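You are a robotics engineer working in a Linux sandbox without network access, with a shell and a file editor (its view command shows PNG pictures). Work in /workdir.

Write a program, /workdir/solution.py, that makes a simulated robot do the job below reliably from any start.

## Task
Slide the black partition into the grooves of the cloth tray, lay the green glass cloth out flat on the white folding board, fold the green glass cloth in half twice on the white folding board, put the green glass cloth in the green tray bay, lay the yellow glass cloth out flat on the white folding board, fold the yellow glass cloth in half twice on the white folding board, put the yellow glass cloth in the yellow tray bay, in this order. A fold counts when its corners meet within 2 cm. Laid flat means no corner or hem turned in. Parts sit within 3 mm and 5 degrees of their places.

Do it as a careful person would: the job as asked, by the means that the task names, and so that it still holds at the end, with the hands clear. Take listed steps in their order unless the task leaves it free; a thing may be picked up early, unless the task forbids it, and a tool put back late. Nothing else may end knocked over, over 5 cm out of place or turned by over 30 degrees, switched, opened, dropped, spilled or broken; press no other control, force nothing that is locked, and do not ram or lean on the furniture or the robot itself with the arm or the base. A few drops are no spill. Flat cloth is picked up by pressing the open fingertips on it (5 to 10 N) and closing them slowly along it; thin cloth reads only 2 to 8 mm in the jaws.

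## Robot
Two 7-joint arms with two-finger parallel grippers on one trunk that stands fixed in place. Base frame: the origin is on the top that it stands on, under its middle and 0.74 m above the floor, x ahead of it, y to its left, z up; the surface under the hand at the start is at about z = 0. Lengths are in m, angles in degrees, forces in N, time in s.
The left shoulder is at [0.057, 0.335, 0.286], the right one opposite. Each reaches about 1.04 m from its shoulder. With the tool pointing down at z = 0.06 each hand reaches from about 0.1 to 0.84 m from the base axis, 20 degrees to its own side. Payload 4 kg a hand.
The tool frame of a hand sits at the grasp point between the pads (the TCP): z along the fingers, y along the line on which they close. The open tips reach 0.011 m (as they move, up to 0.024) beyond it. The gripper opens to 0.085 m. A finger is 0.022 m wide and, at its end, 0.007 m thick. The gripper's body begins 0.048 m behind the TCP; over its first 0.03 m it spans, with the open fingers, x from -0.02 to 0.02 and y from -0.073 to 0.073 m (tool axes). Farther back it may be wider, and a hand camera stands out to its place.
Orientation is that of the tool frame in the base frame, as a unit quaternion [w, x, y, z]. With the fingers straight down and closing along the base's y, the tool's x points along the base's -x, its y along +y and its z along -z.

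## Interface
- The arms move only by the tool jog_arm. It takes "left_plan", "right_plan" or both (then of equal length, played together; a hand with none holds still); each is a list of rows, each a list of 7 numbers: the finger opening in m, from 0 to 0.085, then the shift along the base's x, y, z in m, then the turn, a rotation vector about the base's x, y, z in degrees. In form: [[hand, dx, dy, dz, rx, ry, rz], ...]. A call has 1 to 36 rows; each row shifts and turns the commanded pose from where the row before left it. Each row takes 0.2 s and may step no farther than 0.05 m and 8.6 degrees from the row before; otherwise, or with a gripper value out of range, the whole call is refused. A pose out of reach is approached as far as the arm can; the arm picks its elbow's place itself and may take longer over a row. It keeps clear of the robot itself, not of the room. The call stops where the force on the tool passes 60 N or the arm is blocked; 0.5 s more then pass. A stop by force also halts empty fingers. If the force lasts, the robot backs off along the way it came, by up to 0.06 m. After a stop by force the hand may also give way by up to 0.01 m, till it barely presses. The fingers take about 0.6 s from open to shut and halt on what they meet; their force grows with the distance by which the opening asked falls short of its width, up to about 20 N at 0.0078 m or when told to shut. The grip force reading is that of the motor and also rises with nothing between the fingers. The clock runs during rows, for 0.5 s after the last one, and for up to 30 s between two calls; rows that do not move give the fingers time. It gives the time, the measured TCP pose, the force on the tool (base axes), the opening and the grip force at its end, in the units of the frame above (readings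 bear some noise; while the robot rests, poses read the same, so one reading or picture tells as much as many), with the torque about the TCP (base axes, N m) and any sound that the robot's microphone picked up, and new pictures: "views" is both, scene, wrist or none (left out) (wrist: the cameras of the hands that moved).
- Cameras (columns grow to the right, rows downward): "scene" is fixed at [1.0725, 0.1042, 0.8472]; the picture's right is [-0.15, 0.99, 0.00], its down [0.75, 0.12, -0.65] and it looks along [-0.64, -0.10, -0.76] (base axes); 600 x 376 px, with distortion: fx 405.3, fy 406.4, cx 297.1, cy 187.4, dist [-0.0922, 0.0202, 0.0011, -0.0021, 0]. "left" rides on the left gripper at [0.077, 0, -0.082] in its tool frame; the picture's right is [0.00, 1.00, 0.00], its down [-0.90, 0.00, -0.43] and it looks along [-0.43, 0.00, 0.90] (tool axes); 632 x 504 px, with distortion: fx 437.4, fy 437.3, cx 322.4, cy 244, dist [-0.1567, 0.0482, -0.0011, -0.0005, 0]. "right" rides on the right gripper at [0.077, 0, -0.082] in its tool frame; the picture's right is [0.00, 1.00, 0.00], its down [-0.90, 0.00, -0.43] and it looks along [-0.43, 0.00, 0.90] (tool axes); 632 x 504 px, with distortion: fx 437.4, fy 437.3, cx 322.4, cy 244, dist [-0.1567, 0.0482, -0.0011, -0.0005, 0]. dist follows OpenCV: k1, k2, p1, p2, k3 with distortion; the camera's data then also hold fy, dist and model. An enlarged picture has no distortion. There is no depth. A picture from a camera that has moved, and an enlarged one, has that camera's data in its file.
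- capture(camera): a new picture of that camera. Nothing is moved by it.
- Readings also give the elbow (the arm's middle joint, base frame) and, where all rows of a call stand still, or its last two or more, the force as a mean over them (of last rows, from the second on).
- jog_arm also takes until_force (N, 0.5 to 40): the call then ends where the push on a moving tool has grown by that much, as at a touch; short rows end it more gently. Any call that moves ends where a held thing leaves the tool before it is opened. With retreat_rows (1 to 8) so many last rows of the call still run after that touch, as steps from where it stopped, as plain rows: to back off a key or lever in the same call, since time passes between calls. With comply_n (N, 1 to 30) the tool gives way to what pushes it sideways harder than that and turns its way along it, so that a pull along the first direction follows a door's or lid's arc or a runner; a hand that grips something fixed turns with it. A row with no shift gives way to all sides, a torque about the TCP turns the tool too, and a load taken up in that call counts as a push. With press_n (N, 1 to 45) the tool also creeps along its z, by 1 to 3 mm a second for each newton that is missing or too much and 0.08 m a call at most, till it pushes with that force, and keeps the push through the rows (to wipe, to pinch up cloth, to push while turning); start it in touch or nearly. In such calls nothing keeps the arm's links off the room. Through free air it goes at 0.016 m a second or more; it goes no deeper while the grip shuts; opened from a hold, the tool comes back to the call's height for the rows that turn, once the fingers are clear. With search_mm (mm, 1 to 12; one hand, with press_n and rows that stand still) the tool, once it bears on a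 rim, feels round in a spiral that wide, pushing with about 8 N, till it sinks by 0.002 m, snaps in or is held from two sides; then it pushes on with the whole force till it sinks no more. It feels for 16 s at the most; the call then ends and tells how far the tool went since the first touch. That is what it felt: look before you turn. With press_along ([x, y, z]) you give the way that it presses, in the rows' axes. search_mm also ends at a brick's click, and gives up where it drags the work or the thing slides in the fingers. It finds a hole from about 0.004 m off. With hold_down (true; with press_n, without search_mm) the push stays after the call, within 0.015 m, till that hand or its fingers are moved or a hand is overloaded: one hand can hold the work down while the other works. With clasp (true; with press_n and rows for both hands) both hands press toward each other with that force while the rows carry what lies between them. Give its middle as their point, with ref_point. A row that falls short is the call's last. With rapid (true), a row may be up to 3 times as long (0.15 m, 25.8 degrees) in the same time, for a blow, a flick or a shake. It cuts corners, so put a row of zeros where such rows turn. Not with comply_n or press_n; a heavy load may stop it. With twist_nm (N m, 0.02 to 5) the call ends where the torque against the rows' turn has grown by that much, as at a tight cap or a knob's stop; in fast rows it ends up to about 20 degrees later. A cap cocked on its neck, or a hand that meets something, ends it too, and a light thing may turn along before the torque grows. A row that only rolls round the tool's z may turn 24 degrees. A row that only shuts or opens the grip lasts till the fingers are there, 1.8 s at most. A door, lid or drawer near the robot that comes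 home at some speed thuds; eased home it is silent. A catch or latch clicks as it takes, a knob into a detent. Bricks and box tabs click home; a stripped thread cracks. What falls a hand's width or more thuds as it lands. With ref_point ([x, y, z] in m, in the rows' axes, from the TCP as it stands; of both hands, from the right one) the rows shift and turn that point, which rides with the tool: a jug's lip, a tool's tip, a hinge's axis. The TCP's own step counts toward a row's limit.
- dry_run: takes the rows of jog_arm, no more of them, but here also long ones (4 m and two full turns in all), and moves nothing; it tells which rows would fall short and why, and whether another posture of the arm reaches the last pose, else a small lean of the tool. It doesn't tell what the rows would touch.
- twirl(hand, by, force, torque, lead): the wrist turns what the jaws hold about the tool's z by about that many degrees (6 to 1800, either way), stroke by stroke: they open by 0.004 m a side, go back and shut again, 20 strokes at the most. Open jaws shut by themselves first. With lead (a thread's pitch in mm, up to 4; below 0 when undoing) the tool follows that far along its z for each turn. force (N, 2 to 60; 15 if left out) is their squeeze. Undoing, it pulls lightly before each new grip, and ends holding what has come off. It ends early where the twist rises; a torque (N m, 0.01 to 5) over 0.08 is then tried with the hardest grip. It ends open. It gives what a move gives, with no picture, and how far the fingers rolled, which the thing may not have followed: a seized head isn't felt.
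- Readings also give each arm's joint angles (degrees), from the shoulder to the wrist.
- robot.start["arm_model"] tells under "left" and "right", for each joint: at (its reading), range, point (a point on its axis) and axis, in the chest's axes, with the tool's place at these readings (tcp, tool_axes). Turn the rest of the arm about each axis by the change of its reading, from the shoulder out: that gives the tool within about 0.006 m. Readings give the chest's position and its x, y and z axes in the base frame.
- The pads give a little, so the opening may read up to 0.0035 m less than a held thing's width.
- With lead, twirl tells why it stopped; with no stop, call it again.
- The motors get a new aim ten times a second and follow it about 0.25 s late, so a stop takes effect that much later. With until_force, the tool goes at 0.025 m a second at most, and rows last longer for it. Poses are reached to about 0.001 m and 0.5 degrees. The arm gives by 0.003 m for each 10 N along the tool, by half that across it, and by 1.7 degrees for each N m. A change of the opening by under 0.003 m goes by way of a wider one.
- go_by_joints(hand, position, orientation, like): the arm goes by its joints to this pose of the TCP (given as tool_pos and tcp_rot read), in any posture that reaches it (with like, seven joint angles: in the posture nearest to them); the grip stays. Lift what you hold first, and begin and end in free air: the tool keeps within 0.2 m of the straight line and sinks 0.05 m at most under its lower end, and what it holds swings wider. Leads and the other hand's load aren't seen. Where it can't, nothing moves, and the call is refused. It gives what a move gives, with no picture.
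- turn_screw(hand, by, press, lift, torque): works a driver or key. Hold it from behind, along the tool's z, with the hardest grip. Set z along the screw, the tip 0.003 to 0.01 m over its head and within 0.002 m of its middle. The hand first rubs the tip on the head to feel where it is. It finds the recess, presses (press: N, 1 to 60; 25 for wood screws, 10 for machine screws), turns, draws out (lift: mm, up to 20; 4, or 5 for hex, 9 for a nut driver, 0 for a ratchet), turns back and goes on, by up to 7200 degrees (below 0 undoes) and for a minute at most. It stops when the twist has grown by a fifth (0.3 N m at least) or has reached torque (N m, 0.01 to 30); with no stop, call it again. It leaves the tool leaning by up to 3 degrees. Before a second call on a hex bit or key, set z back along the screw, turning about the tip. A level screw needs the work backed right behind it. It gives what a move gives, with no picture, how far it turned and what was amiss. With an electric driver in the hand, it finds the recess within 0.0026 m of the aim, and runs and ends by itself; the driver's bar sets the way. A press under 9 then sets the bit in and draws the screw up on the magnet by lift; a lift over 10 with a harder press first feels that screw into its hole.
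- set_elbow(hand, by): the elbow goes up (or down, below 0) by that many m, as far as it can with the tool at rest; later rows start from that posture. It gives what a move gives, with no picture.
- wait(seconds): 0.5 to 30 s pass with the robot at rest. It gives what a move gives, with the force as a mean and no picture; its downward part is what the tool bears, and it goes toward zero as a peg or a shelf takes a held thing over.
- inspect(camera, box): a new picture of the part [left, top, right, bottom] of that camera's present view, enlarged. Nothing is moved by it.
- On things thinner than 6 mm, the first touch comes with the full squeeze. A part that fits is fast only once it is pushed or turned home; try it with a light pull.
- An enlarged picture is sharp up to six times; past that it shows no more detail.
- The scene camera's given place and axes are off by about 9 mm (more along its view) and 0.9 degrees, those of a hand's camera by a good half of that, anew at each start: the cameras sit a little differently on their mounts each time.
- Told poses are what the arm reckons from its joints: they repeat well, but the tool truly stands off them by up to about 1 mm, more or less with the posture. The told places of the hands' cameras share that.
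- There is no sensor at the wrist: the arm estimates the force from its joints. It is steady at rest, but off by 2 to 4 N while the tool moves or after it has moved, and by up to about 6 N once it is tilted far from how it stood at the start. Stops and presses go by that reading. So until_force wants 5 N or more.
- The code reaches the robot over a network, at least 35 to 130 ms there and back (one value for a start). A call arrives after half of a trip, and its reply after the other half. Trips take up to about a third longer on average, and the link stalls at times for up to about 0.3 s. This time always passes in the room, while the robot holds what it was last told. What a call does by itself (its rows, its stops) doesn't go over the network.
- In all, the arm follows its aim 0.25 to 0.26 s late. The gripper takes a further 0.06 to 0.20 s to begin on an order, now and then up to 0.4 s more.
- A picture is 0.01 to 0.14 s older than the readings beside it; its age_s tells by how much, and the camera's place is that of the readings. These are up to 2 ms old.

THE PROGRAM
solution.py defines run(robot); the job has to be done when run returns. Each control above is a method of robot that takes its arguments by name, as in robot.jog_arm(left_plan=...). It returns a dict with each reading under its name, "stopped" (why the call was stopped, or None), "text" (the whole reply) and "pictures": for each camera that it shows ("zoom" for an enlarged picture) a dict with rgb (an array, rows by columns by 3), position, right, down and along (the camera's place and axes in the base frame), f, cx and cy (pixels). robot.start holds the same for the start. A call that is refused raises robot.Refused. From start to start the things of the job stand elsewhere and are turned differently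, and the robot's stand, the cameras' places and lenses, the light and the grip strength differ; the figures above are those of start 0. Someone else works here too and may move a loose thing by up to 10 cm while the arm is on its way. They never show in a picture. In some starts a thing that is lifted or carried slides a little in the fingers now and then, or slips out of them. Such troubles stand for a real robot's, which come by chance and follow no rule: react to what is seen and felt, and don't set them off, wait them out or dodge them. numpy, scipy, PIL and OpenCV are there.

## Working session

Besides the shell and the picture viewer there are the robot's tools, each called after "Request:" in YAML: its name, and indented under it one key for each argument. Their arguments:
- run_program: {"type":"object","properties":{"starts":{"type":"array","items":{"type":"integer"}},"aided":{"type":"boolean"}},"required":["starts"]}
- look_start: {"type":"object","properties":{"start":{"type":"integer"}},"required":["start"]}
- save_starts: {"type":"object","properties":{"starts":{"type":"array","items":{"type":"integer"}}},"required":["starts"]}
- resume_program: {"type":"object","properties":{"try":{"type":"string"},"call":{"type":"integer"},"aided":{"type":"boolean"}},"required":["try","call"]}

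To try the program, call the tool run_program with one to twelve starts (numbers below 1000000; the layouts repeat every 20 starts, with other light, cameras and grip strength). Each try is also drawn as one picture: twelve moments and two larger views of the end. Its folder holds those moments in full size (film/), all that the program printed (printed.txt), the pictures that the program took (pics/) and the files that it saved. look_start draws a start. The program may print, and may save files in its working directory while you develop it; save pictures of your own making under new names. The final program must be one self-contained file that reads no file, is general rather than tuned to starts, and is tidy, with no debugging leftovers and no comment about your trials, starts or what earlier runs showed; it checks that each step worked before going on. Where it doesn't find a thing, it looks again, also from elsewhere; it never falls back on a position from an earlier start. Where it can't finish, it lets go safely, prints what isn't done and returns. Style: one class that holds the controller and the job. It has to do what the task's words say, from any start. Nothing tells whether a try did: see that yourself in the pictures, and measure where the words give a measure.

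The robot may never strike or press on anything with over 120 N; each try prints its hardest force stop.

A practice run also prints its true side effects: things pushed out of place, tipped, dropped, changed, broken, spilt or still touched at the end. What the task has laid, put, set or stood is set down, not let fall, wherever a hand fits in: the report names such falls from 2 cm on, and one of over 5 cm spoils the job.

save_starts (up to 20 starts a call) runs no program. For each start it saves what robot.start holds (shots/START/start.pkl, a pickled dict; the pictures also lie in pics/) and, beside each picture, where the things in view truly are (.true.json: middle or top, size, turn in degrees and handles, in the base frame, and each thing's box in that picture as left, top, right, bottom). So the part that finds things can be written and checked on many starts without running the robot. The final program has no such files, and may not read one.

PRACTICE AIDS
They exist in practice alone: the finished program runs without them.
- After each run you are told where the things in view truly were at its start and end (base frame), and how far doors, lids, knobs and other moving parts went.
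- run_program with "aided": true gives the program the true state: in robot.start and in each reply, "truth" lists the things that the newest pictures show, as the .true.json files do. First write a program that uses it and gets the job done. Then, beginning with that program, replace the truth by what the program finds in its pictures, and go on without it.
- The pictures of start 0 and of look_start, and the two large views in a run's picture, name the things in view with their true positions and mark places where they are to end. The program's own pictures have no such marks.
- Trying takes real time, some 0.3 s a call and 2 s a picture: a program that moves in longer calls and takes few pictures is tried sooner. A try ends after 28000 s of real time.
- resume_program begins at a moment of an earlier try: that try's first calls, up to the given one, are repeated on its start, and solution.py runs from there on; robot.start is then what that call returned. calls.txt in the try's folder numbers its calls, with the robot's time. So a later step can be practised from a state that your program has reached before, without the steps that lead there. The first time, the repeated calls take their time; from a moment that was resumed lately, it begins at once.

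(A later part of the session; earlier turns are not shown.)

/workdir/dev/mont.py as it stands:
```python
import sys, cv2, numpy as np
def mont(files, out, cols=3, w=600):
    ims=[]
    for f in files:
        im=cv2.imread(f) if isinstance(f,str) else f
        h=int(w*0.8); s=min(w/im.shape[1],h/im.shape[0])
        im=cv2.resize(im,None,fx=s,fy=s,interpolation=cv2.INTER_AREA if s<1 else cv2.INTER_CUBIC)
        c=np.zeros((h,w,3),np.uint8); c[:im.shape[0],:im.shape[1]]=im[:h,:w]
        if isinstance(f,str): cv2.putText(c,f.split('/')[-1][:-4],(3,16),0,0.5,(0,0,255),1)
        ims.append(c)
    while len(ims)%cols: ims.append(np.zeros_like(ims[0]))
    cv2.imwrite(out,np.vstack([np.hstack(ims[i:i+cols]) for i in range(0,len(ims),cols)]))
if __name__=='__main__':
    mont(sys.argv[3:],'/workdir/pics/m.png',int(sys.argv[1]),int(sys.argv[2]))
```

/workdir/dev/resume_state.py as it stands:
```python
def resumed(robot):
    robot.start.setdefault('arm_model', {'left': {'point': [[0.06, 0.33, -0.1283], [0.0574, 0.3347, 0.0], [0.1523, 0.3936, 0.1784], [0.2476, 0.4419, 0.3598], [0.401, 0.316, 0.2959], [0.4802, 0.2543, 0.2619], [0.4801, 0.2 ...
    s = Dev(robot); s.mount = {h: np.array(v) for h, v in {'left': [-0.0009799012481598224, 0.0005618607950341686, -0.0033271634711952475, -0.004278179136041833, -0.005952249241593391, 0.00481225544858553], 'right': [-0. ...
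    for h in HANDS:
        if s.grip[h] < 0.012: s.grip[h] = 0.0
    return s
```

```bash
cd /workdir/dev; cat p6_flat.py p7_fold.py; cat hooks.py build.sh e24.py
```

```text
    # ---------------------------------------------------------------- laying a cloth flat

    def corner_spot(self, hand, corner, turn=0.0, inset=0.036):
        """Where and how a hand pinches this corner: along its diagonal, with both fingers on the cloth."""
        return corner.tip + inset * corner.inward, self.pinch_yaw(hand, corner.inward, turn), corner.inward

    def take_corner(self, hand, corner, seen, turn, inset=0.036):
        spot = self.corner_spot(hand, corner, turn, inset)
        return self.has_room(hand, *spot[:2], 0.044) and self.pinch({hand: spot}, inset + 0.008, seen)

    def trail(self, hand):
        """Hangs the cloth from one hand and trails it down across the board to that hand's side."""
        side, yaw = SIDE[hand], self.where(hand)[3]
        wanted = self.board[2] - side * 90 - self.gripped[hand][1]
        goal = min(self.wrap(wanted) + 360 * np.arange(-1, 2), key=lambda y: abs(side * y - 150))
        end = self.at(self.board, 0, 0.13 if hand == "left" else -0.225)
        return (self.hang([hand], end - side * 0.38 * self.way(self.board[2] + 90), 0.365, side * np.clip(side * goal, 50, 220) - yaw)
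                and self.drape([hand], end, 0.012))

    def lay(self, start_x, end_x, y, z, span=0.0):
        """Hangs the cloth from both hands, at least this far apart, and trails it down along the board's x."""
        apart = (self.tips("left") - self.tips("right"))[:2]
        top = self.at(self.board, start_x, y)
        held = self.hang(HANDS, top, z, self.wrap(self.board[2] + 90 - self.heading(apart)))
        if held and span > np.linalg.norm(apart):
            held = self.carry([self.together(HANDS, top, z, wider=min(span - np.linalg.norm(apart), 0.06))], step=0.005, until_force=6)
        return held and self.drape(HANDS, self.at(self.board, end_x, y), 0.012)

    def lay_by_corners(self, sense):
        """Lays the cloth, held at two neighbouring corners, down on the middle of the board."""
        if self.lay(-sense * 0.21, sense * 0.098, 0, 0.27, 0.196):
            self.drape(HANDS, self.at(self.board, sense * 0.1, 0), 0.01)
        self.put_down()

    def lay_by_pair(self, seen, shun):
        """Takes the two best neighbouring corners and lays the cloth out by them; tells whether there were any."""
        options = []
        for a, b in itertools.permutations([c for c in seen.corners if c.merit > 0.25], 2):
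            hem = b.tip - a.tip
            if 0.235 < np.linalg.norm(hem) < 0.29 and min(a.legs[0] @ self.unit(hem), -b.legs[1] @ self.unit(hem)) > 0.9:
                for sense, ends in ((-1, (a, b)), (1, (b, a))):
                    turn = self.wrap(self.board[2] + sense * 90 - self.heading(hem))
                    spots = {h: self.corner_spot(h, c, turn) for h, c in zip(HANDS, ends)}
                    if abs(turn) < 110 and all(self.has_room(h, *spot[:2], 0.044) for h, spot in spots.items()):
                        options.append((a.merit * b.merit - abs(turn) / 300 - 0.5 * (sense == shun), sense, spots))
        if not options:
            return None
        _, sense, spots = max(options, key=lambda option: option[0])
        if self.pinch(spots, 0.044, seen):
            self.lay_by_corners(sense)
        self.put_down()
        return sense

    def open_out(self, holder, seen, tail):
        """With one corner held and the opposite one trailing, gets hold of a neighbouring corner and lays the cloth out."""
        free = OTHER[holder]
        leg = int(np.argmax(tail.legs @ self.way(self.board[2])))
        along = int(1000 * np.clip(tail.lengths[leg] - 0.04, 0.06, 0.1)) + np.array([-20, 20])
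        ends = seen.ring[(tail.index + (1, -1)[leg] * along) % len(seen.ring)]
        inward = self.way(self.heading(ends[1] - ends[0]) + (90, -90)[leg])
        spot = ends.mean(0) + 0.012 * inward, self.pinch_yaw(free, self.unit(ends[1] - ends[0])), np.zeros(2)
        if not (self.has_room(free, *spot[:2], 0.052) and self.pinch({free: spot}, 0.052, seen)
                and self.lay(-0.15, 0.125, SIDE[holder] * 0.015, 0.26)):
            return
        self.put_down([free])
        held = self.tips(holder)[:2]
        expected = held + 0.235 * self.way(self.board[2] - SIDE[holder] * 152)
        seen = self.sight(self.view(free, expected + 0.03 * self.way(self.board[2]), 0.32, SIDE[free] * 5), seen.colour, expected)
        for corner in seen.corners if seen else []:
            self.log("apex", corner.tip - expected, corner.merit, np.linalg.norm(corner.tip - held), (corner.legs @ self.unit(held - corner.tip)).max())
            if corner.merit > 0.2 and np.linalg.norm(corner.tip - expected) < 0.08 and 0.19 < np.linalg.norm(corner.tip - held) < 0.255:
                if self.take_corner(free, corner, seen, SIDE[holder] * 55):
                    self.lay_by_corners(-1)
                return

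    def unfurl(self, seen, skip):
        """Trails the cloth by one corner after another until it hangs from a single one, then opens it out."""
        options = [(hand, c) for c in seen.corners for hand in HANDS
                   if (hand == "left") == (self.within(self.board, c.tip)[1] > 0)
                   and self.has_room(hand, *self.corner_spot(hand, c, self.wrap(-SIDE[hand] * 90 - self.heading(c.inward)))[:2], 0.044)]
        if not options:
            return self.draw_in(seen)
        hand, corner = options[skip % len(options)]
        for count in range(4):
            turn = self.wrap(self.board[2] - SIDE[hand] * 90 - self.heading(corner.inward))
            if not (self.take_corner(hand, corner, seen, turn, self.first_inset if seen.cover < 0.45 and not count else 0.036) and self.trail(hand)):
                break
            held, free = self.tips(hand)[:2], OTHER[hand]
            middle = held - SIDE[hand] * 0.25 * self.way(self.board[2] + 90)
            seen = self.sight(self.view(free, middle, 0.36, SIDE[free] * 5, 17), seen.colour, middle)
            if not (seen and seen.corners):
                break
            corner = max(seen.corners, key=lambda c: (c.merit + 0.05) * np.exp(np.linalg.norm(c.tip - held) / 0.04))
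            self.say("tail", hand, round(np.linalg.norm(corner.tip - held), 3), corner.lengths, round(corner.merit, 2))
            if np.linalg.norm(corner.tip - held) > 0.285 and corner.merit > 0.3:
                self.open_out(hand, seen, corner)
                break
            self.put_down([hand])
            self.park(hand)
            hand = free
        self.put_down()

    def draw_in(self, seen):
        """Pinches a cloth that shows no corner to take hold of, and trails it onto the board."""
        hand = "left" if self.within(self.board, seen.centre)[1] > 0 else "right"
        for point in sorted(seen.ring[::20], key=lambda p: np.linalg.norm(p - self.board[:2])):
            inward = self.unit(seen.centre - point)
            spot = point + 0.04 * inward, self.pinch_yaw(hand, inward), inward
            if self.has_room(hand, *spot[:2], 0.052):
                if self.pinch({hand: spot}, 0.052, seen):
                    self.trail(hand)
                return self.put_down()
        raise RuntimeError("the %s cloth lies out of reach" % seen.colour)

    def square(self, seen):
        """The quad's corners (far right, far left, near left, near right), how far each is blunted, and the sides."""
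        tips, short = self.quad(seen.ring)
        first = int(np.argmax(self.within(self.board, tips) @ [1, -1]))
        tips, short = np.roll(tips, -first, 0), np.roll(short, -first)
        return tips, short, np.linalg.norm(np.roll(tips, -1, 0) - tips, axis=1)

    def stroke(self, tips, short, sense):
        """Smooths the far or the near corners: one finger holds the cloth while the other draws the tip out."""
        middle, spots = tips.mean(0), {}
        for hand, k in zip(HANDS, (1, 0) if sense > 0 else (2, 3)):
            inward = self.unit(middle - tips[k])
            spots[hand] = tips[k] + (0.031 + min(short[k], 0.015) / 2) * inward, self.pinch_yaw(hand, inward), inward
        spots = {h: spot for h, spot in spots.items() if self.has_room(h, *spot[:2], 0.06)}
        if spots:
            self.move({h: [pose] for h, pose in self.hover(spots, 0.034).items()}, step=0.025)
            self.press({h: -0.013 * spot[2] for h, spot in spots.items()}, [0.046, 0.058], 7)
            self.lift(spots, 0.04)

    def drag(self, tips, sense):
        """Pulls the cloth a little way by its far or its near corners, which draws out wrinkles and sets it straight."""
        spots, drifts = {}, {}
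        centre = self.within(self.board, tips).mean(0)
        for hand, k in zip(HANDS, (1, 0) if sense > 0 else (2, 3)):
            spots[hand] = tips[k] + 0.035 * self.unit(tips.mean(0) - tips[k]), SIDE[hand] * 90
            goal = self.at(self.board, sense * (0.112 + max(sense * centre[0] + 0.018, 0.0)), SIDE[hand] * 0.1135)
            drifts[hand] = goal - spots[hand][0]
        if all(self.has_room(h, *spot, 0.0) for h, spot in spots.items()):
            self.move({h: [pose] for h, pose in self.hover(spots, 0.0).items()}, step=0.025)
            self.press(drifts, [0.0] * 8, 5)
            self.lift(HANDS, 0.04)

    def lay_flat(self, colour, near=None):
        """Works on the cloth until it lies flat on the board; gives what was seen of it last."""
        laid, stale, touched, stroked, shun = False, 0, 0, set(), 1
        for _ in range(30):
            seen = self.find_cloth(colour, near)
            near = self.board[:2]
            tips, short, sides = self.square(seen)
            local = self.within(self.board, tips)
            skew = abs(np.linalg.norm(tips[0] - tips[2]) - np.linalg.norm(tips[1] - tips[3]))
            self.report(seen, tips, short, sides, skew)
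            if seen.cover > 0.86 and sides.min() > 0.235 and short.max() < 0.02 and touched < 5:
                touched += 1
                blunt = {1 if k < 2 else -1 for k in range(4) if short[k] > 0.005} | (self.must_stroke - stroked)
                taut = sides.min() > CLOTH - 0.009 and skew < 0.012 and seen.cover > 0.95 and np.abs(local).max() < 0.165
                if taut and not blunt:
                    return seen
                if not taut:
                    self.drag(tips, -1 if local[:, 0].mean() > 0 else 1)
                    continue
                for sense in blunt:
                    self.stroke(tips, short, sense)
                stroked |= blunt
                continue
            touched, stroked = 0, set()
            sense = self.lay_by_pair(seen, shun) if seen.cover > 0.6 or (not laid and seen.cover > 0.45) else None
            laid = sense is not None
            if laid:
                shun = sense
            else:
                self.unfurl(seen, stale // 2)
                stale, shun = stale + 1, -1
        raise RuntimeError("the %s cloth could not be laid flat" % colour)

    # ---------------------------------------------------------------- folding and storing

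    def crease(self, ring, a, b, insets):
        """Two places just inside the outline on the line that folds corner a onto corner b, and that line's heading."""
        frame = np.array([*(a + b) / 2, self.heading(b - a) + 90])
        local = self.within(frame, ring)
        on_line = local[np.abs(local[:, 1]) < 0.015, 0]
        middle = (on_line.min() + on_line.max()) / 2
        return (self.at(frame, np.median(on_line[on_line > middle]) - insets[0], 0),
                self.at(frame, np.median(on_line[on_line < middle]) + insets[1], 0), frame[2])

    def take_crease(self, spots, seen, inward):
        """Pinches a ridge; tells whether it is held, with as much cloth on one side as on the other."""
        if self.pinch(spots, 0.052, seen) and self.lift(spots, 0.025, rest=1):
            off = [self.lopsidedness(h, seen.colour, inward[h]) for h in spots]
            self.say("lopsided", np.round(off, 3), [self.now[h + "_opening"] for h in spots])
            if max(off) < 0.014:
                return True
        self.put_down()
        return False

    def fold_once(self, seen, x):
        """Lifts the flat cloth by its middle line and trails it down, doubled, with its middle at this x of the board."""
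        tips = self.square(seen)[0]
        left, right, heading = self.crease(seen.ring, (tips[2] + tips[3]) / 2, (tips[0] + tips[1]) / 2, (0.011, 0.011))
        across = self.unit((tips[1] + tips[2]) - (tips[0] + tips[3]))
        left, right = (left + across * 0 + self.way(heading - 90) * (((tips[1] + tips[2]) / 2 - left) @ self.way(heading - 90)),
                       right + self.way(heading - 90) * (((tips[0] + tips[3]) / 2 - right) @ self.way(heading - 90)))
        heading = self.heading(left - right)
        spots = {"left": (left, heading, np.zeros(2)), "right": (right, heading - 180, np.zeros(2))}
        if not self.take_crease(spots, seen, {h: -SIDE[h] * self.way(heading) for h in HANDS}):
            return False
        if (self.hang(HANDS, self.at(self.board, self.fold1_start, 0), 0.155, self.board[2] + 90 - heading)
                and self.drape(HANDS, self.at(self.board, x - 0.05, 0), 0.011, self.tilt1)):
            self.let_go(HANDS, 0.026)
            return True
        self.put_down()
        return False

    def fold_twice(self, seen, x):
        """Lifts the doubled cloth by its middle and trails it down toward the tray."""
        tips = self.square(seen)[0]
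        far, near, heading = self.crease(seen.ring, tips[1], tips[0], (0.014, 0.02))
        if self.two_hands:
            spots = {"left": (far, heading + 180, np.zeros(2)), "right": (near, heading, np.zeros(2))}
        else:
            spots = {"left": ((far + near) / 2 + 0.01 * self.way(heading), heading + 180, np.zeros(2))}
        hands = list(spots)
        if not self.take_crease(spots, seen, {h: -SIDE[h] * self.way(heading) * (1 if self.two_hands else -1) for h in hands}):
            return False
        P = lambda y, z, t: self.together(hands, self.at(self.board, x, y), z, 0, -t * self.way(self.board[2] + 90))
        y0, t = self.fold2_start, self.tilt2
        if self.hang(hands, self.at(self.board, x, y0), 0.165, self.board[2] - heading):
            self.note("hung")
            first = [P(y0, 0.15, 40), P(y0 + 0.012, 0.105, 40), P(y0 + 0.09, 0.095, 40)] if y0 < -0.18 else [P(y0, 0.15, 40), P(y0 + 0.05, 0.105, 40)]
            if self.carry(first + [P(-0.055, 0.065, max(t, 36)), P(0.0, 0.035, max(t, 30)), P(0.035, 0.016, t)], step=0.025):
                self.let_go(hands, 0.026)
                return True
        self.put_down()
        return False

    def locate_tray(self):
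        """Measures the tray anew; it may have been moved."""
        for guess in (self.tray, None):
            guess = self.search(self.spot_tray, "cloth tray") if guess is None else guess
            self.park("right")
            pic = self.view("left", guess[:2], 0.4, 90, 14)
            frame, share = self.fit(lambda x: [(pic, self.tray_edges(x))], guess, np.array([0.05, 0.05, 10]), (0.012, 0.005, 0.002))
            self.log("tray", frame - self.tray, share)
            if share > 0.4:
                self.tray = frame
                return
        raise RuntimeError("the tray could not be measured")

    def put_away(self, seen):
        """Takes the folded cloth at its spine and draws it over the tray's wall into its bay."""
        tips = self.square(seen)[0]
        inward = self.unit(tips[0] + tips[3] - tips[1] - tips[2])
        yaw = self.pinch_yaw("left", inward)
        if not self.pinch({"left": ((tips[1] + tips[2]) / 2 + self.spine_inset * inward, yaw, inward)}, 0.05, seen):
            self.put_down()
            return False
        self.note("spine")
        bay = BAY_OFFSET * (1 if seen.colour == "green" else -1)
        turn = self.wrap(self.tray[2] - 90 - self.heading(inward))
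        P = lambda y, z, t=0: self.together(["left"], self.at(self.tray, bay, y), z, turn, -t * self.way(self.tray[2] + 90))
        if not self.carry([P(-0.19, 0.04), P(-0.14, 0.06, 15), P(-0.05, 0.058, 25), P(0.02, 0.035, 25), P(0.052, 0.016, 15)], step=0.02):
            return False
        self.let_go(["left"], 0.03)
        return True


import time, pickle
np.set_printoptions(precision=4, suppress=True, linewidth=220)
class Dev(ClothJob):
    def __init__(s, robot):
        super().__init__(robot); s.t0 = time.time(); s.f = open('log.txt', 'w'); s.npic = 0; s.truth = robot.start.get('truth'); s.calls = 0
    def log(s, *a): print('[%.0f t=%.1f]' % (time.time() - s.t0, s.now['clock']), *a, file=s.f, flush=True)
    def say(s, *a): s.log(*a); print('[t=%.0f]' % s.now['clock'], *a, flush=True)
    def jog(s, plans, **kw):
        ok = super().jog(plans, **kw)
        if s.now.get('truth'): s.truth = s.now['truth']
        extra = [l for l in s.now['text'].split('\n') if not l.startswith(('left_', 'right_', 'clock', 'chest', 'left joints', 'right joints'))]
        if extra: s.log('NOTE', extra)
        s.log('  jog', len(next(iter(plans.values()))), {k: v for k, v in kw.items()}, *[(h[0], np.round(s.where(h), 3).tolist(), 'F', s.now[h + '_ft_force'], 'o', s.now[h + '_opening'], 'j7', s.now[h + '_joint angles'][6], 'el', np.round(s.now[h + '_elbow'], 2).tolist()) for h in plans])
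        return ok
    def picture(s, camera):
        cap = s.robot.capture
        class R:
            def __getattr__(_, n): return getattr(real, n)
            def capture(_, camera):
                r = cap(camera=camera); s.truth = r.get('truth') or s.truth; return r
        real = s.robot; s.robot = R()
        try: pic = super().picture(camera)
        finally: s.robot = real
        s.npic += 1; s.log('  pic', s.npic, camera)
        pickle.dump(dict(pic, rgb=cv2.imencode('.png', pic['rgb'])[1], truth=s.truth, poses={h: s.where(h) for h in HANDS}, grip=dict(s.grip), clock=s.now['clock'], board=s.board, tray=s.tray), open('p%03d.pkl' % s.npic, 'wb'))
        return pic
    def thing(s, name):
        return next((x for x in s.truth or [] if x['name'].startswith(name)), None)
    def cloth(s, colour):
        c = s.thing(colour + ' glass')
        return np.array(c['own_corners']) if c else np.zeros((4, 3))
    def index(s):
        return int(np.argmin(np.linalg.norm(np.array([[0.4802, 0.2546, 0.2382], [0.4202, 0.1865, 0.3305], [0.468, 0.2767, 0.3445], [0.4945, 0.2254, 0.2728], [0.4279, 0.1675, 0.2949], [0.5012, 0.377, 0.2919], [0.4601, 0.29, 0.2695], [0.4739, 0.2653, 0.2699], [0.4187, 0.19, 0.3294], [0.4681, 0.2763, 0.3357], [0.5351, 0.3089, 0.2658], [0.5138, 0.2662, 0.2611], [0.512, 0.297, 0.2786], [0.4216, 0.1838, 0.346], [0.4783, 0.2582, 0.2541], [0.4102, 0.2093, 0.3448], [0.4698, 0.2729, 0.2687], [0.4266, 0.1712, 0.2815], [0.5047, 0.2009, 0.2703], [0.4912, 0.2315, 0.2392]]) - s.robot.start['left_tool_pos'], axis=1)))
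    def tag(s, name): s.log('TAG', name, s.npic)
    colour = 'green'
    def sight(s, pic, colour, centre):
        s.tag('look'); return super().sight(pic, colour, centre)
    def agreement(s, hand, place, seen):
        a = super().agreement(hand, place, seen); s.log('agreement', hand, round(a, 2)); s.tag('hover')
        if a < 0.65: s.say('low agreement', round(a, 2))
        return a
    def pinch(s, spots, opening, seen):
        ok = super().pinch(spots, opening, seen); s.log('pinch', ok, opening, [(h, s.now[h + '_opening']) for h in spots])
        if not ok: s.say('MISS', opening, [(h, s.now[h + '_opening']) for h in spots])
        return ok
    def lopsidedness(s, *a):
        r = super().lopsidedness(*a); s.tag('ridge'); return r
    def report(s, seen, tips, short, sides, skew):
        t = s.thing(seen.colour + ' glass') or {}
        s.say('state %.2f/%s' % (seen.cover, t.get('lies_open')), *([np.round(sides * 1000).astype(int), np.round(short * 1000).astype(int), int(skew * 1000)] if seen.cover > 0.8 else []))
    def note(s, name): s.picture('left'); s.tag(name); s.log(name, s.cloth(s.colour).tolist())
    def gaps(s, name):
        c = s.cloth(s.colour); d = np.linalg.norm(c[:, None] - c[None], axis=2)
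        if name == 'fold1':
            k = 1 + int(np.argmin(d[0, 1:])); r = [i for i in range(1, 4) if i != k]
            pairs = [sorted(p, key=lambda i: c[i, 2]) for p in ((0, k), r)]
            s.say(name, [np.round((c[b] - c[a]) * 1000).astype(int).tolist() for a, b in pairs])
        else:
            c = c[np.argsort(c[:, 2])]; s.say(name, 'max %.0f' % (d.max() * 1000), np.round((c - c.mean(0)) * 1000).astype(int).tolist())
#!/bin/bash
cd /workdir; cat dev/p[0-9]_*.py dev/hooks.py dev/resume_state.py dev/$1.py > solution.py; python3 -m py_compile solution.py; date
def run(robot):
    s = Dev(robot); i = s.index()
    s.first_inset = (0.036, 0.028)[i % 2]; s.must_stroke = ({1, -1}, set())[i // 6 % 2]
    s.fold1_start = (0.2, 0.14)[i // 2 % 2]; s.tilt1 = 30
    s.two_hands, s.fold2_start, s.tilt2 = ((True, -0.22, 20), (False, -0.22, 45), (True, -0.15, 20))[i % 3]; s.spine_inset = (0.012, 0.034)[i // 3 % 2]
    s.say('variant', i, s.first_inset, s.must_stroke, s.fold1_start, s.two_hands, s.fold2_start, s.spine_inset)
    s.calibrate(); s.stand = s.find_partition(); hold = s.check_hold(s.take_partition(s.stand))
    s.say('slid', s.slide_in(hold, 0)); s.let_go(['left'], 0.03)
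    for colour in (('green',), ('yellow',))[i % 4 == 3]:
        s.colour = colour; x = 0.03
        for n in range(3):
            seen = s.lay_flat(colour, s.board[:2] if n else None)
            if s.fold_once(seen, x): break
        else: return
        for n in range(3):
            seen = s.find_cloth(colour, s.board[:2]); s.gaps('fold1'); s.log(s.square(seen))
            if s.fold_twice(seen, x): break
        else: return
        s.locate_tray()
        for n in range(3):
            seen = s.find_cloth(colour, s.board[:2]); s.gaps('fold2'); s.log(s.square(seen))
            if s.put_away(seen): break
        s.view('left', s.at(s.tray, BAY_OFFSET * (1 if colour == 'green' else -1), 0), 0.3, 5); s.tag('look'); s.gaps('bay')
```

```bash
cd /workdir/dev; cat tags2.py lib.py pinches.py merit.py resume_state.py; ls /workdir; ls /workdir/runs 2>/dev/null | tail -15; nproc
```

```text
"""usage: tags2.py cols width tags t0 t1 runs...   top views for 'look' with true corners (size = height), raw pictures for the rest"""
from lib import *
J = job(); ims = []
cols, w, tags, t0, t1 = int(sys.argv[1]), int(sys.argv[2]), sys.argv[3].split(','), float(sys.argv[4]), float(sys.argv[5])
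for R in sys.argv[6:]:
    R = '/workdir/runs/' + R
    for l in open(R + '/log.txt'):
        if ' TAG ' not in l: continue
        name, n = l.split()[-2:]
        t = float(l.split('t=')[1].split(']')[0])
        if name not in tags or not t0 <= t <= t1: continue
        p = loadpic(R + '/p%03d.pkl' % int(n))
        if name.startswith('look'):
            J.board, J.tray = p['board'], p['tray']
            c = p['position'][:2] + J.way(p['poses'][p['camera']][3]) * p["position"][2] * 0.33
            box = (c[0] - 0.2, c[0] + 0.2, c[1] - 0.25, c[1] + 0.25); im = bgr(J.top_view(p, box, 0.005, 0.001)[0])
            px = lambda q: (int((q[1] - box[2]) * 1000), int((q[0] - box[0]) * 1000))
            for t in p['truth'] or []:
                for k, q in enumerate(t.get('own_corners', [])):
                    cv2.circle(im, px(q), 5, (255, 0, 255), 2); cv2.putText(im, str(k), (px(q)[0] + 6, px(q)[1]), 0, 0.6, (255, 0, 255), 2)
        else:
            im = bgr(p['rgb'])
            if p['camera'] == 'scene': im = np.ascontiguousarray(im[40:340, 120:495])
        cv2.putText(im, '%s:%s t%.0f' % (R.split('start')[1], n, p['clock']), (3, 22), 0, 0.7, (0, 0, 255), 2); ims.append(im)
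mont(ims, '/workdir/pics/m.png', cols, w)
import pickle, glob, json, sys, os
import numpy as np, cv2
sys.path.insert(0, '/workdir/dev')
from mont import mont
np.set_printoptions(precision=4, suppress=True, linewidth=220)
exec(''.join(open(f).read() for f in sorted(glob.glob('/workdir/dev/p[0-9]_*.py'))))
def loadpic(f):
    p = pickle.load(open(f, 'rb')); p['rgb'] = cv2.imdecode(p['rgb'], 1); return p
def truth0(R):
    s = int(R.rstrip('/').split('start')[1]) % 20
    return {t['name']: t for t in json.load(open(f'/workdir/shots/{s}/pics/000_scene.true.json'))['things']}
def job():
    class Rb: start = pickle.load(open('/workdir/shots/0/start.pkl', 'rb'))
    return ClothJob(Rb())
def bgr(im): return np.ascontiguousarray(np.clip(im, 0, 255).astype(np.uint8)[:, :, ::-1])
from lib import *
import re, ast
rows = []
def parse(l):
    out = {}
    for m in re.finditer(r"\('(l|r)', (\[[^\]]*\]), 'F', (\[[^\]]*\]), 'o', ([\d.\-e]+)", l):
        out[m.group(1)] = (np.array(ast.literal_eval(m.group(2))), np.array(ast.literal_eval(m.group(3))), float(m.group(4)))
    return out
for R in sorted(glob.glob('/workdir/runs/%s_start*' % sys.argv[1])):
    L = [l for l in open(R + '/log.txt')]
    board = None
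    for k, l in enumerate(L):
        if '] pinch ' not in l: continue
        js = [j for j in range(k) if '  jog' in L[j]][-5:]
        if 'press_n' not in L[js[1]] or any(set(parse(L[j])) != set(parse(L[js[1]])) for j in js) or '  jog' not in L[k-1]: continue
        hov = [int(x.split()[-1]) for x in L[max(0, k - 16):k] if 'TAG hover' in x]
        if board is None: board = loadpic(R + '/p%03d.pkl' % hov[-1])['board']
        nxt = next((parse(x) for x in L[k:k + 4] if '  jog' in x), {})
        for n, (h, (pose, F, o)) in enumerate(parse(L[js[1]]).items()):
            d = parse(L[js[0]])[h]
            loc = ClothJob.within(board, pose[:2]); edge = (np.abs(loc) - np.array(BOARD[:2]) / 2).max()
            rows.append(dict(run=R.split('/')[-1], t=float(l.split('t=')[1].split(']')[0]), h=h, pose=pose, F=F, gathered=o, o1=parse(L[js[3]])[h][2], o=parse(L[js[4]])[h][2], edge=edge, lean=np.hypot(*pose[4:]), z0=d[0][2],
                             pic=hov[-len(parse(L[js[1]])) + n], after=nxt.get(h, (0, 0, -1))[2], w=d[2]))
pickle.dump(rows, open('/tmp/pinches.pkl', 'wb'))
o = np.array([r['o'] for r in rows]); print(len(rows), np.histogram(o, [-1, 0.0001, 0.001, 0.002, 0.003, 0.005, 0.008, 1])[0])
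for r in rows:
    if r['o'] < 0.0015: print(r['run'][4:], int(r['t']), r['h'], r['pose'][:4].round(3), 'lean %.0f edge %.3f' % (r['lean'], r['edge']), 'F', r['F'], r['o1'], r['o'], r['after'], r['pic'])
for h in 'lr':
    for name, sel in (('edge', lambda r: abs(r['edge']) < 0.025), ('board', lambda r: r['edge'] <= -0.025), ('table', lambda r: r['edge'] >= 0.025)):
        a = [r['o'] for r in rows if r['h'] == h and sel(r)]; print(h, name, len(a), sum(x < 0.001 for x in a))
from lib import *
J = job()
for R in sorted(glob.glob('/workdir/runs/%s_start*' % sys.argv[1])):
    L = open(R + '/log.txt').read().split('\n'); last = None
    for k, l in enumerate(L):
        if ' TAG look' in l: last = int(l.split()[-1])
        if '] state 0.9' in l or '] state 1.0' in l:
            p = loadpic(R + '/p%03d.pkl' % last); J.board, J.tray = p['board'], p['tray']
            cs = max((t for t in p['truth'] if 'own_corners' in t), key=lambda t: t['lies_open']); colour = cs['name'].split()[0]
            ring = J.outline(p, colour); found = J.corners(ring); out = []
            for q in np.array(cs['own_corners']):
                near = [c for c in found if np.linalg.norm(c.tip - q[:2]) < 0.04]
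                c = max(near, key=lambda c: c.merit, default=None)
                inside = cv2.pointPolygonTest(ring.astype(np.float32), tuple(map(float, q[:2])), True)
                out.append('in%3.0f z%2.0f ' % (inside * 1000, q[2] * 1000) + ('m%.2f a%3.0f l%3.0f e%2.0f' % (c.merit, c.angle, c.lengths.min() * 1000, np.linalg.norm(c.tip - q[:2]) * 1000) if c else ' ' * 19))
            print(R.split('start')[1].rjust(2), str(last).rjust(3), ' | '.join(out))
def resumed(robot):
    robot.start.setdefault('arm_model', {'left': {'point': [[0.06, 0.33, -0.1283], [0.0574, 0.3347, 0.0], [0.1523, 0.3936, 0.1784], [0.2476, 0.4419, 0.3598], [0.401, 0.316, 0.2959], [0.4802, 0.2543, 0.2619], [0.4801, 0.2544, 0.0945]]}, 'right': {'point': [[0.06, -0.33, -0.1283], [0.0596, -0.3354, 0.0], [0.1301, -0.3476, 0.198], [0.1976, -0.3484, 0.3973], [0.3523, -0.2191, 0.3441], [0.4326, -0.1558, 0.3163], [0.4327, -0.1557, 0.1488]]}})
    s = Dev(robot); s.mount = {h: np.array(v) for h, v in {'left': [-0.0009799012481598224, 0.0005618607950341686, -0.0033271634711952475, -0.004278179136041833, -0.005952249241593391, 0.00481225544858553], 'right': [-0.007685169586473117, -0.00013083155532718786, -0.0007872291136373072, 0.001861098671390362, 0.0019245200212373152, 0.00830162730593322]}.items()}; s.board = np.array([0.5357885507147754, 0.10502491227942418, 0.005498029836811719]); s.tray = np.array([0.5208091207304725, 0.41448672987215823, -0.023554221711227955])
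    for h in HANDS:
        if s.grip[h] < 0.012: s.grip[h] = 0.0
    return s
__pycache__
dev
pics
runs
shots
solution.py
start0
030_start1
031_start1
032_start1
033_start0
033_start1
033_start10
033_start11
033_start2
033_start3
033_start4
033_start5
033_start6
033_start7
033_start8
033_start9
2
```

```bash
cd /workdir/dev; python3 tags2.py 6 330 look 0 135 033_start0 033_start3 033_start1 033_start7 033_start2 033_start11; cat /workdir/shots/0/pics/000_scene.true.json | head -c 3500
```

```text
{"time_s": 0.0, "things": [{"name": "partition", "centre": [0.32, 0.13, 0.03], "size": [0.19, 0.003, 0.06], "yaw": 90.0, "tilt": 0, "foot_top_z": [0.0, 0.06], "box": [321, 169, 393, 192]}, {"name": "green glass cloth", "centre": [0.607, -0.248, 0.016], "corners": [[0.526, -0.239, 0.001], [0.597, -0.372, 0.004], [0.715, -0.244, 0.001], [0.619, -0.149, 0.002]], "top_z": 0.058, "own_corners": [[0.598, -0.269, 0.001], [0.715, -0.244, 0.001], [0.599, -0.246, 0.003], [0.593, -0.234, 0.003]], "lies_open": 0.36, "box": [142, 231, 230, 303]}, {"name": "white folding board", "top": [0.535, 0.105, 0.005], "size": [0.356, 0.346], "yaw": 90.0}, {"name": "green tray bay", "top": [0.614, 0.415, 0.004], "size": [0.188, 0.182], "yaw": 90.0}, {"name": "yellow glass cloth", "centre": [0.311, -0.198, 0.014], "corners": [[0.23, -0.135, 0.001], [0.24, -0.27, 0.009], [0.328, -0.278, 0.018], [0.407, -0.156, 0.023]], "top_z": 0.053, "own_corners": [[0.235, -0.152, 0.003], [0.354, -0.139, 0.001], [0.225, -0.219, 0.001], [0.23, -0.135, 0.001]], "lies_open": 0.29, "box": [210, 146, 267, 201]}, {"name": "yellow tray bay", "top": [0.426, 0.415, 0.004], "size": [0.188, 0.182], "yaw": 90.0}, {"name": "cloth tray", "centre": [0.52, 0.415, 0.018], "size": [0.2, 0.38, 0.036], "yaw": 90.0, "tilt": 0, "foot_top_z":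 [0.0, 0.036], "box": [421, 188, 535, 347]}]}
```

View /workdir/pics/m.png

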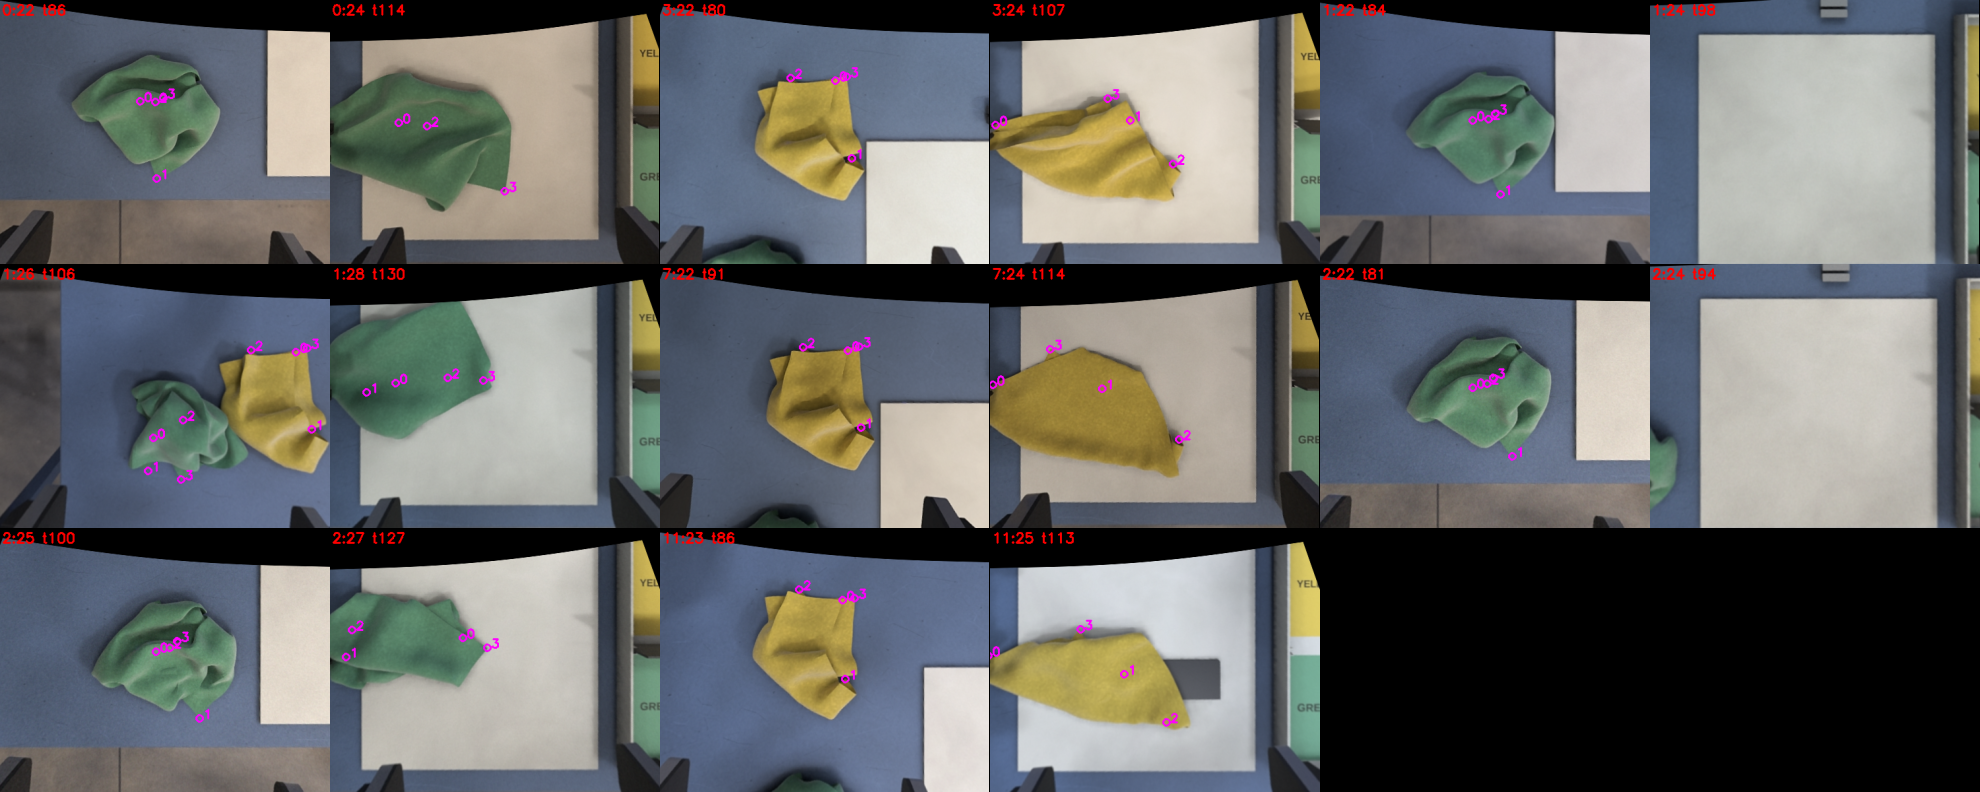

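View /workdir/start0/pics/000_scene.png

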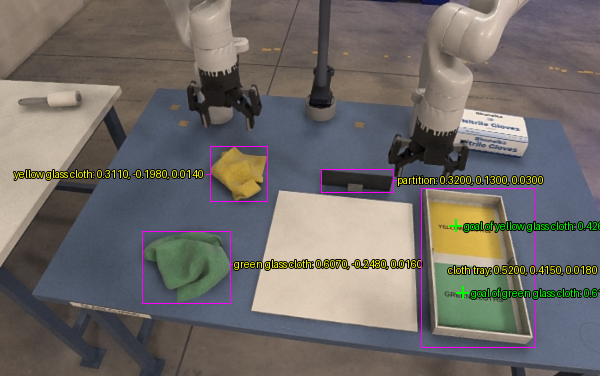

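```bash
cd /workdir/runs; for i in 0 1 2 3 5 6 7 8 9 11; do echo "== $i"; grep -v '^$' 033_start$i/printed.txt | grep -E '^\[t=' | head -22 | cut -c1-90 | tr '\n' ';' ; echo; done
```

```text
== 0
[t=0] variant 0 0.036 {1, -1} 0.2 True -0.22 0.012;[t=78] slid False;[t=86] state 0.34/0.36;[t=114] tail right 0.281 [0.105 0.06 ] 0.95;[t=149] tail left 0.33 [0.039 0.153] 0.21;[t=182] tail right 0.33 [0.141 0.099] 0.94;[t=251] state 0.95/0.96 [278 216 272 271] [ 1 11  1 15] 10;[t=267] MISS 0.044 [('right', 0.0)];[t=272] state 0.94/0.94 [269 212 272 259] [ 1  8  1 16] 20;[t=300] tail left 0.284 [0.039 0.03 ] 0.67;[t=334] tail right 0.272 [0.048 0.039] 0.31;[t=366] tail left 0.251 [0.045 0.117] 0.57;[t=394] state 0.22/0.24;[t=422] tail left 0.305 [0.033 0.036] 0.66;[t=486] state 0.47/0.5;[t=511] tail right 0.294 [0.018 0.027] 0.55;[t=578] state 0.90/0.92 [258 280 300 243] [ 5  3 13 33] 75;[t=614] state 0.98/1.0 [262 275 278 266] [ 3  2 14  5] 26;[t=629] state 0.98/1.0 [264 278 272 268] [ 4  2 13  3] 24;[t=644] state 0.98/0.99 [266 279 274 268] [ 3  5 14  3] 26;[t=659] state 0.99/1.0 [267 279 278 271] [ 2  4 14  3] 25;[t=675] state 0.99/1.0 [268 277 277 269] [ 2  2 15  2] 23;
== 1
[t=0] variant 1 0.028 {1, -1} 0.2 False -0.22 0.012;[t=76] slid True;[t=84] state 0.33/0.36;[t=94] MISS 0.036000000000000004 [('right', 0.0008)];[t=106] state 0.23/0.26;[t=130] tail right 0.245 [0.021 0.138] 0.49;[t=163] tail left 0.311 [0.132 0.129] 1.0;[t=200] MISS 0.044 [('right', 0.0)];[t=216] state 0.79/0.8;[t=239] tail right 0.291 [0.147 0.021] 0.04;[t=274] tail left 0.311 [0.114 0.087] 0.94;[t=308] MISS 0.044 [('right', 0.0)];[t=324] state 0.68/0.69;[t=360] state 0.98/1.0 [279 248 270 270] [1 6 7 4] 23;[t=375] state 0.98/1.0 [279 270 255 267] [1 6 3 3] 17;[t=390] state 0.99/1.0 [277 274 276 271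] [1 5 3 4] 1;[t=414] state 1.00/1.0 [277 277 275 273] [1 2 1 1] 4;[t=430] lopsided [0.002 0.002] [0.0024, 0.0027];[t=446] fold1 [[4, -7, 3], [2, -5, 1]];[t=463] lopsided [0.006] [0.0065];[t=481] fold2 max 43 [[9, -3, -3], [-9, -10, -3], [-18, 18, -2], [18, -4, 7]];[t=504] bay max 33 [[-12, 10, -4], [8, -2, -1], [-12, -4, 2], [17, -4, 4]];
== 2
[t=0] variant 2 0.036 {1, -1} 0.14 True -0.15 0.012;[t=72] slid True;[t=81] state 0.34/0.36;[t=90] MISS 0.044 [('right', 0.0)];[t=100] state 0.34/0.36;[t=127] tail right 0.238 [0.036 0.072] 0.74;[t=160] tail left 0.323 [0.027 0.027] 0.07;[t=194] tail right 0.311 [0.156 0.12 ] 1.0;[t=258] state 0.99/0.99 [272 270 276 272] [ 4  0  5 12] 13;[t=272] state 0.99/1.0 [277 272 272 273] [ 2  0  5 12] 11;[t=297] state 1.00/1.0 [276 272 280 270] [ 0  1  1 15] 4;[t=314] state 0.99/1.0 [276 275 278 265] [ 0  1  0 13] 6;[t=331] state 1.00/1.0 [276 274 279 272] [ 1  1  0 15] 1;[t=346] state 0.99/1.0 [277 275 279 270] [ 0  0  1 15] 1;
== 3
[t=0] variant 3 0.028 {1, -1} 0.14 True -0.22 0.034;[t=73] slid False;[t=80] state 0.29/0.3;[t=107] tail right 0.294 [0.075 0.027] 0.56;[t=172] state 0.94/0.97 [274 263 225 260] [1 1 2 2] 4;[t=213] state 0.98/1.0 [277 257 265 269] [0 4 3 3] 22;[t=227] state 0.99/1.0 [276 265 276 271] [1 4 1 5] 18;[t=242] state 0.99/1.0 [277 266 275 271] [1 4 1 5] 18;[t=256] state 0.99/1.0 [276 265 274 273] [1 4 1 4] 17;[t=272] state 0.99/1.0 [277 266 275 272] [1 4 0 5] 18;[t=286] state 0.99/1.0 [276 266 275 273] [2 4 1 4] 17;[t=303] MISS 0.044 [('left', 0.0025), ('right', 0.0008)];[t=314] state 0.74/0.78;[t=350] state 0.92/0.97 [247 248 270 244] [1 4 2 1] 24;[t=365] state 0.97/1.0 [272 266 265 258] [0 3 1 1] 26;[t=379] state 0.99/1.0 [271 270 277 264] [1 4 1 3] 26;[t=394] state 0.99/1.0 [275 270 276 266] [1 4 0 3] 22;[t=408] state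 0.99/1.0 [273 270 276 268] [2 4 1 3] 23;[t=423] state 0.99/1.0 [274 271 276 268] [1 4 0 3] 23;[t=438] MISS 0.044 [('left', 0.0025), ('right', 0.0)];[t=448] state 0.96/0.99 [272 261 255 253] [1 3 2 0] 19;[t=462] state 0.98/1.0 [272 271 278 263] [1 4 1 6] 27;
== 5
[t=0] variant 5 0.028 {1, -1} 0.2 True -0.15 0.034;[t=77] slid True;[t=89] state 0.33/0.36;[t=99] MISS 0.036000000000000004 [('right', 0.0007)];[t=111] state 0.25/0.27;[t=139] tail right 0.22 [0.021 0.015] 0.46;[t=171] state 0.20/0.22;[t=193] tail right 0.229 [0.093 0.045] 0.65;[t=226] tail left 0.179 [0.066 0.021] 0.12;[t=258] tail right 0.266 [0.027 0.027] 0.29;[t=290] tail left 0.309 [0.099 0.141] 1.0;[t=328] state 0.45/0.49;[t=352] tail right 0.316 [0.03  0.102] 0.28;[t=388] state 0.35/0.38;[t=413] tail right 0.179 [0.027 0.039] 0.47;[t=450] state 0.26/0.28;[t=479] tail right 0.283 [0.051 0.051] 0.01;[t=490] low agreement 0.47;[t=490] MISS 0.044 [('left', 0.0446)];[t=495] state 0.34/0.36;[t=517] tail right 0.071 [0.012 0.039] 0.43;[t=552] tail left 0.166 [0.042 0.015] 0.25;
== 6
[t=0] variant 6 0.036 set() 0.14 True -0.22 0.012;[t=73] slid True;[t=81] state 0.34/0.36;[t=91] MISS 0.044 [('right', 0.0003)];[t=106] state 0.21/0.24;[t=132] tail right 0.114 [0.03  0.033] 0.68;[t=168] tail left 0.198 [0.144 0.105] 0.98;[t=201] tail right 0.318 [0.147 0.108] 0.89;[t=259] state 0.96/0.98 [274 253 275 272] [1 2 5 1] 6;[t=274] state 0.99/1.0 [277 270 270 271] [2 4 0 1] 0;[t=286] lopsided [0.001 0.002] [0.0025, 0.0025];[t=301] fold1 [[2, -13, 10], [1, -3, 3]];[t=317] lopsided [0.003 0.008] [0.0031, 0.0019];[t=338] fold2 max 24 [[-1, 15, -4], [-2, -5, -3], [-4, -8, -2], [7, -3, 10]];[t=360] bay max 61 [[-3, -9, -10], [1, -15, -8], [-2, -15, -6], [4, 38, 24]];
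== 7
[t=0] variant 7 0.028 set() 0.14 False -0.22 0.012;[t=75] slid True;[t=91] state 0.29/0.3;[t=114] tail right 0.315 [0.024 0.015] 0.46;[t=177] state 0.48/0.51;[t=214] state 0.49/0.54;[t=241] tail left 0.141 [0.024 0.024] 0.28;[t=273] tail right 0.137 [0.105 0.045] 0.86;[t=306] tail left 0.117 [0.024 0.015] 0.5;[t=316] low agreement 0.61;[t=337] tail right 0.211 [0.075 0.036] 0.72;[t=347] state 0.24/0.28;[t=356] MISS 0.036000000000000004 [('right', 0.0)];[t=362] state 0.24/0.28;[t=379] tail right 0.09 [0.033 0.027] 0.59;[t=409] tail left 0.288 [0.099 0.081] 0.66;[t=448] state 0.47/0.5;[t=485] state 0.93/0.96 [277 274 276 244] [2 5 2 3] 16;[t=501] state 0.96/0.99 [276 273 275 264] [2 5 2 4] 9;[t=516] state 0.98/1.0 [276 275 276 270] [2 4 2 3] 5;[t=529] lopsided [0.003 0.002] [0.0026, 0.0026];[t=543] fold1 [[-10, 6, 0], [4, -1, 1]];
== 8
[t=0] variant 8 0.036 set() 0.2 True -0.15 0.012;[t=74] slid True;[t=81] state 0.34/0.36;[t=91] MISS 0.044 [('right', 0.0007)];[t=102] state 0.26/0.28;[t=129] tail right 0.279 [0.051 0.033] 0.55;[t=141] low agreement 0.51;[t=148] MISS 0.044 [('left', 0.0)];[t=152] state 0.48/0.52;[t=172] tail right 0.246 [0.036 0.018] 0.54;[t=204] tail left 0.243 [0.03  0.072] 0.14;[t=238] tail right 0.24 [0.102 0.021] 0.48;[t=271] tail left 0.259 [0.09  0.051] 0.0;[t=283] state 0.68/0.69;[t=294] MISS 0.044 [('right', 0.0)];[t=301] state 0.68/0.69;[t=329] tail left 0.25 [0.054 0.06 ] 0.33;[t=350] MISS 0.044 [('right', 0.0005)];[t=356] state 0.42/0.43;[t=380] tail right 0.297 [0.075 0.06 ] 0.54;[t=421] state 0.64/0.67;[t=435] MISS 0.044 [('right', 0.0)];
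== 9
[t=0] variant 9 0.028 set() 0.2 True -0.22 0.034;[t=79] slid False;[t=86] state 0.34/0.36;[t=101] MISS 0.036000000000000004 [('right', 0.0006)];[t=112] state 0.35/0.37;[t=140] tail right 0.334 [0.117 0.09 ] 1.0;[t=206] state 0.95/0.96 [276 272 223 270] [2 9 0 3] 39;[t=233] tail left 0.322 [0.045 0.132] 0.57;[t=297] state 0.20/0.25;[t=321] tail left 0.26 [0.039 0.132] 0.81;[t=350] tail right 0.278 [0.108 0.054] 0.68;[t=385] tail left 0.222 [0.024 0.024] 0.6;[t=415] tail right 0.19 [0.033 0.027] 0.41;[t=426] state 0.32/0.34;[t=449] tail right 0.178 [0.036 0.042] 0.65;[t=479] tail left 0.232 [0.03  0.108] 0.58;[t=512] tail right 0.168 [0.027 0.021] 0.47;[t=549] tail left 0.155 [0.039 0.03 ] 0.19;[t=561] state 0.21/0.24;[t=590] tail left 0.124 [0.03  0.051] 0.45;[t=620] tail right 0.249 [0.249 0.051] 0.86;[t=655] tail left 0.216 [0.099 0.057] 0.95;
== 11
[t=0] variant 11 0.028 set() 0.14 True -0.15 0.034;[t=79] slid False;[t=86] state 0.28/0.3;[t=113] tail right 0.321 [0.096 0.024] 0.6;[t=183] state 0.46/0.51;[t=211] tail left 0.148 [0.024 0.06 ] 0.37;[t=245] tail right 0.108 [0.012 0.012] 0.4;[t=274] tail left 0.177 [0.069 0.012] 0.25;[t=306] tail right 0.306 [0.03 0.03] 0.69;[t=311] low agreement 0.54;[t=367] state 0.46/0.53;[t=376] MISS 0.044 [('left', 0.0008)];[t=381] state 0.47/0.52;[t=409] tail left 0.137 [0.012 0.015] 0.41;[t=443] tail right 0.27 [0.177 0.045] 0.76;[t=459] MISS 0.044 [('left', 0.0)];[t=464] state 0.35/0.39;[t=483] tail right 0.184 [0.036 0.03 ] 0.35;[t=516] tail left 0.247 [0.024 0.018] 0.45;[t=548] tail right 0.286 [0.075 0.132] 0.56;[t=584] MISS 0.044 [('left', 0.0)];[t=597] state 0.74/0.77;
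```

```bash
cd /workdir/dev; python3 tags2.py 8 245 look 100 235 033_start0 033_start3 033_start5 033_start6 033_start7 033_start8 033_start9
```

```text
(no output)
```

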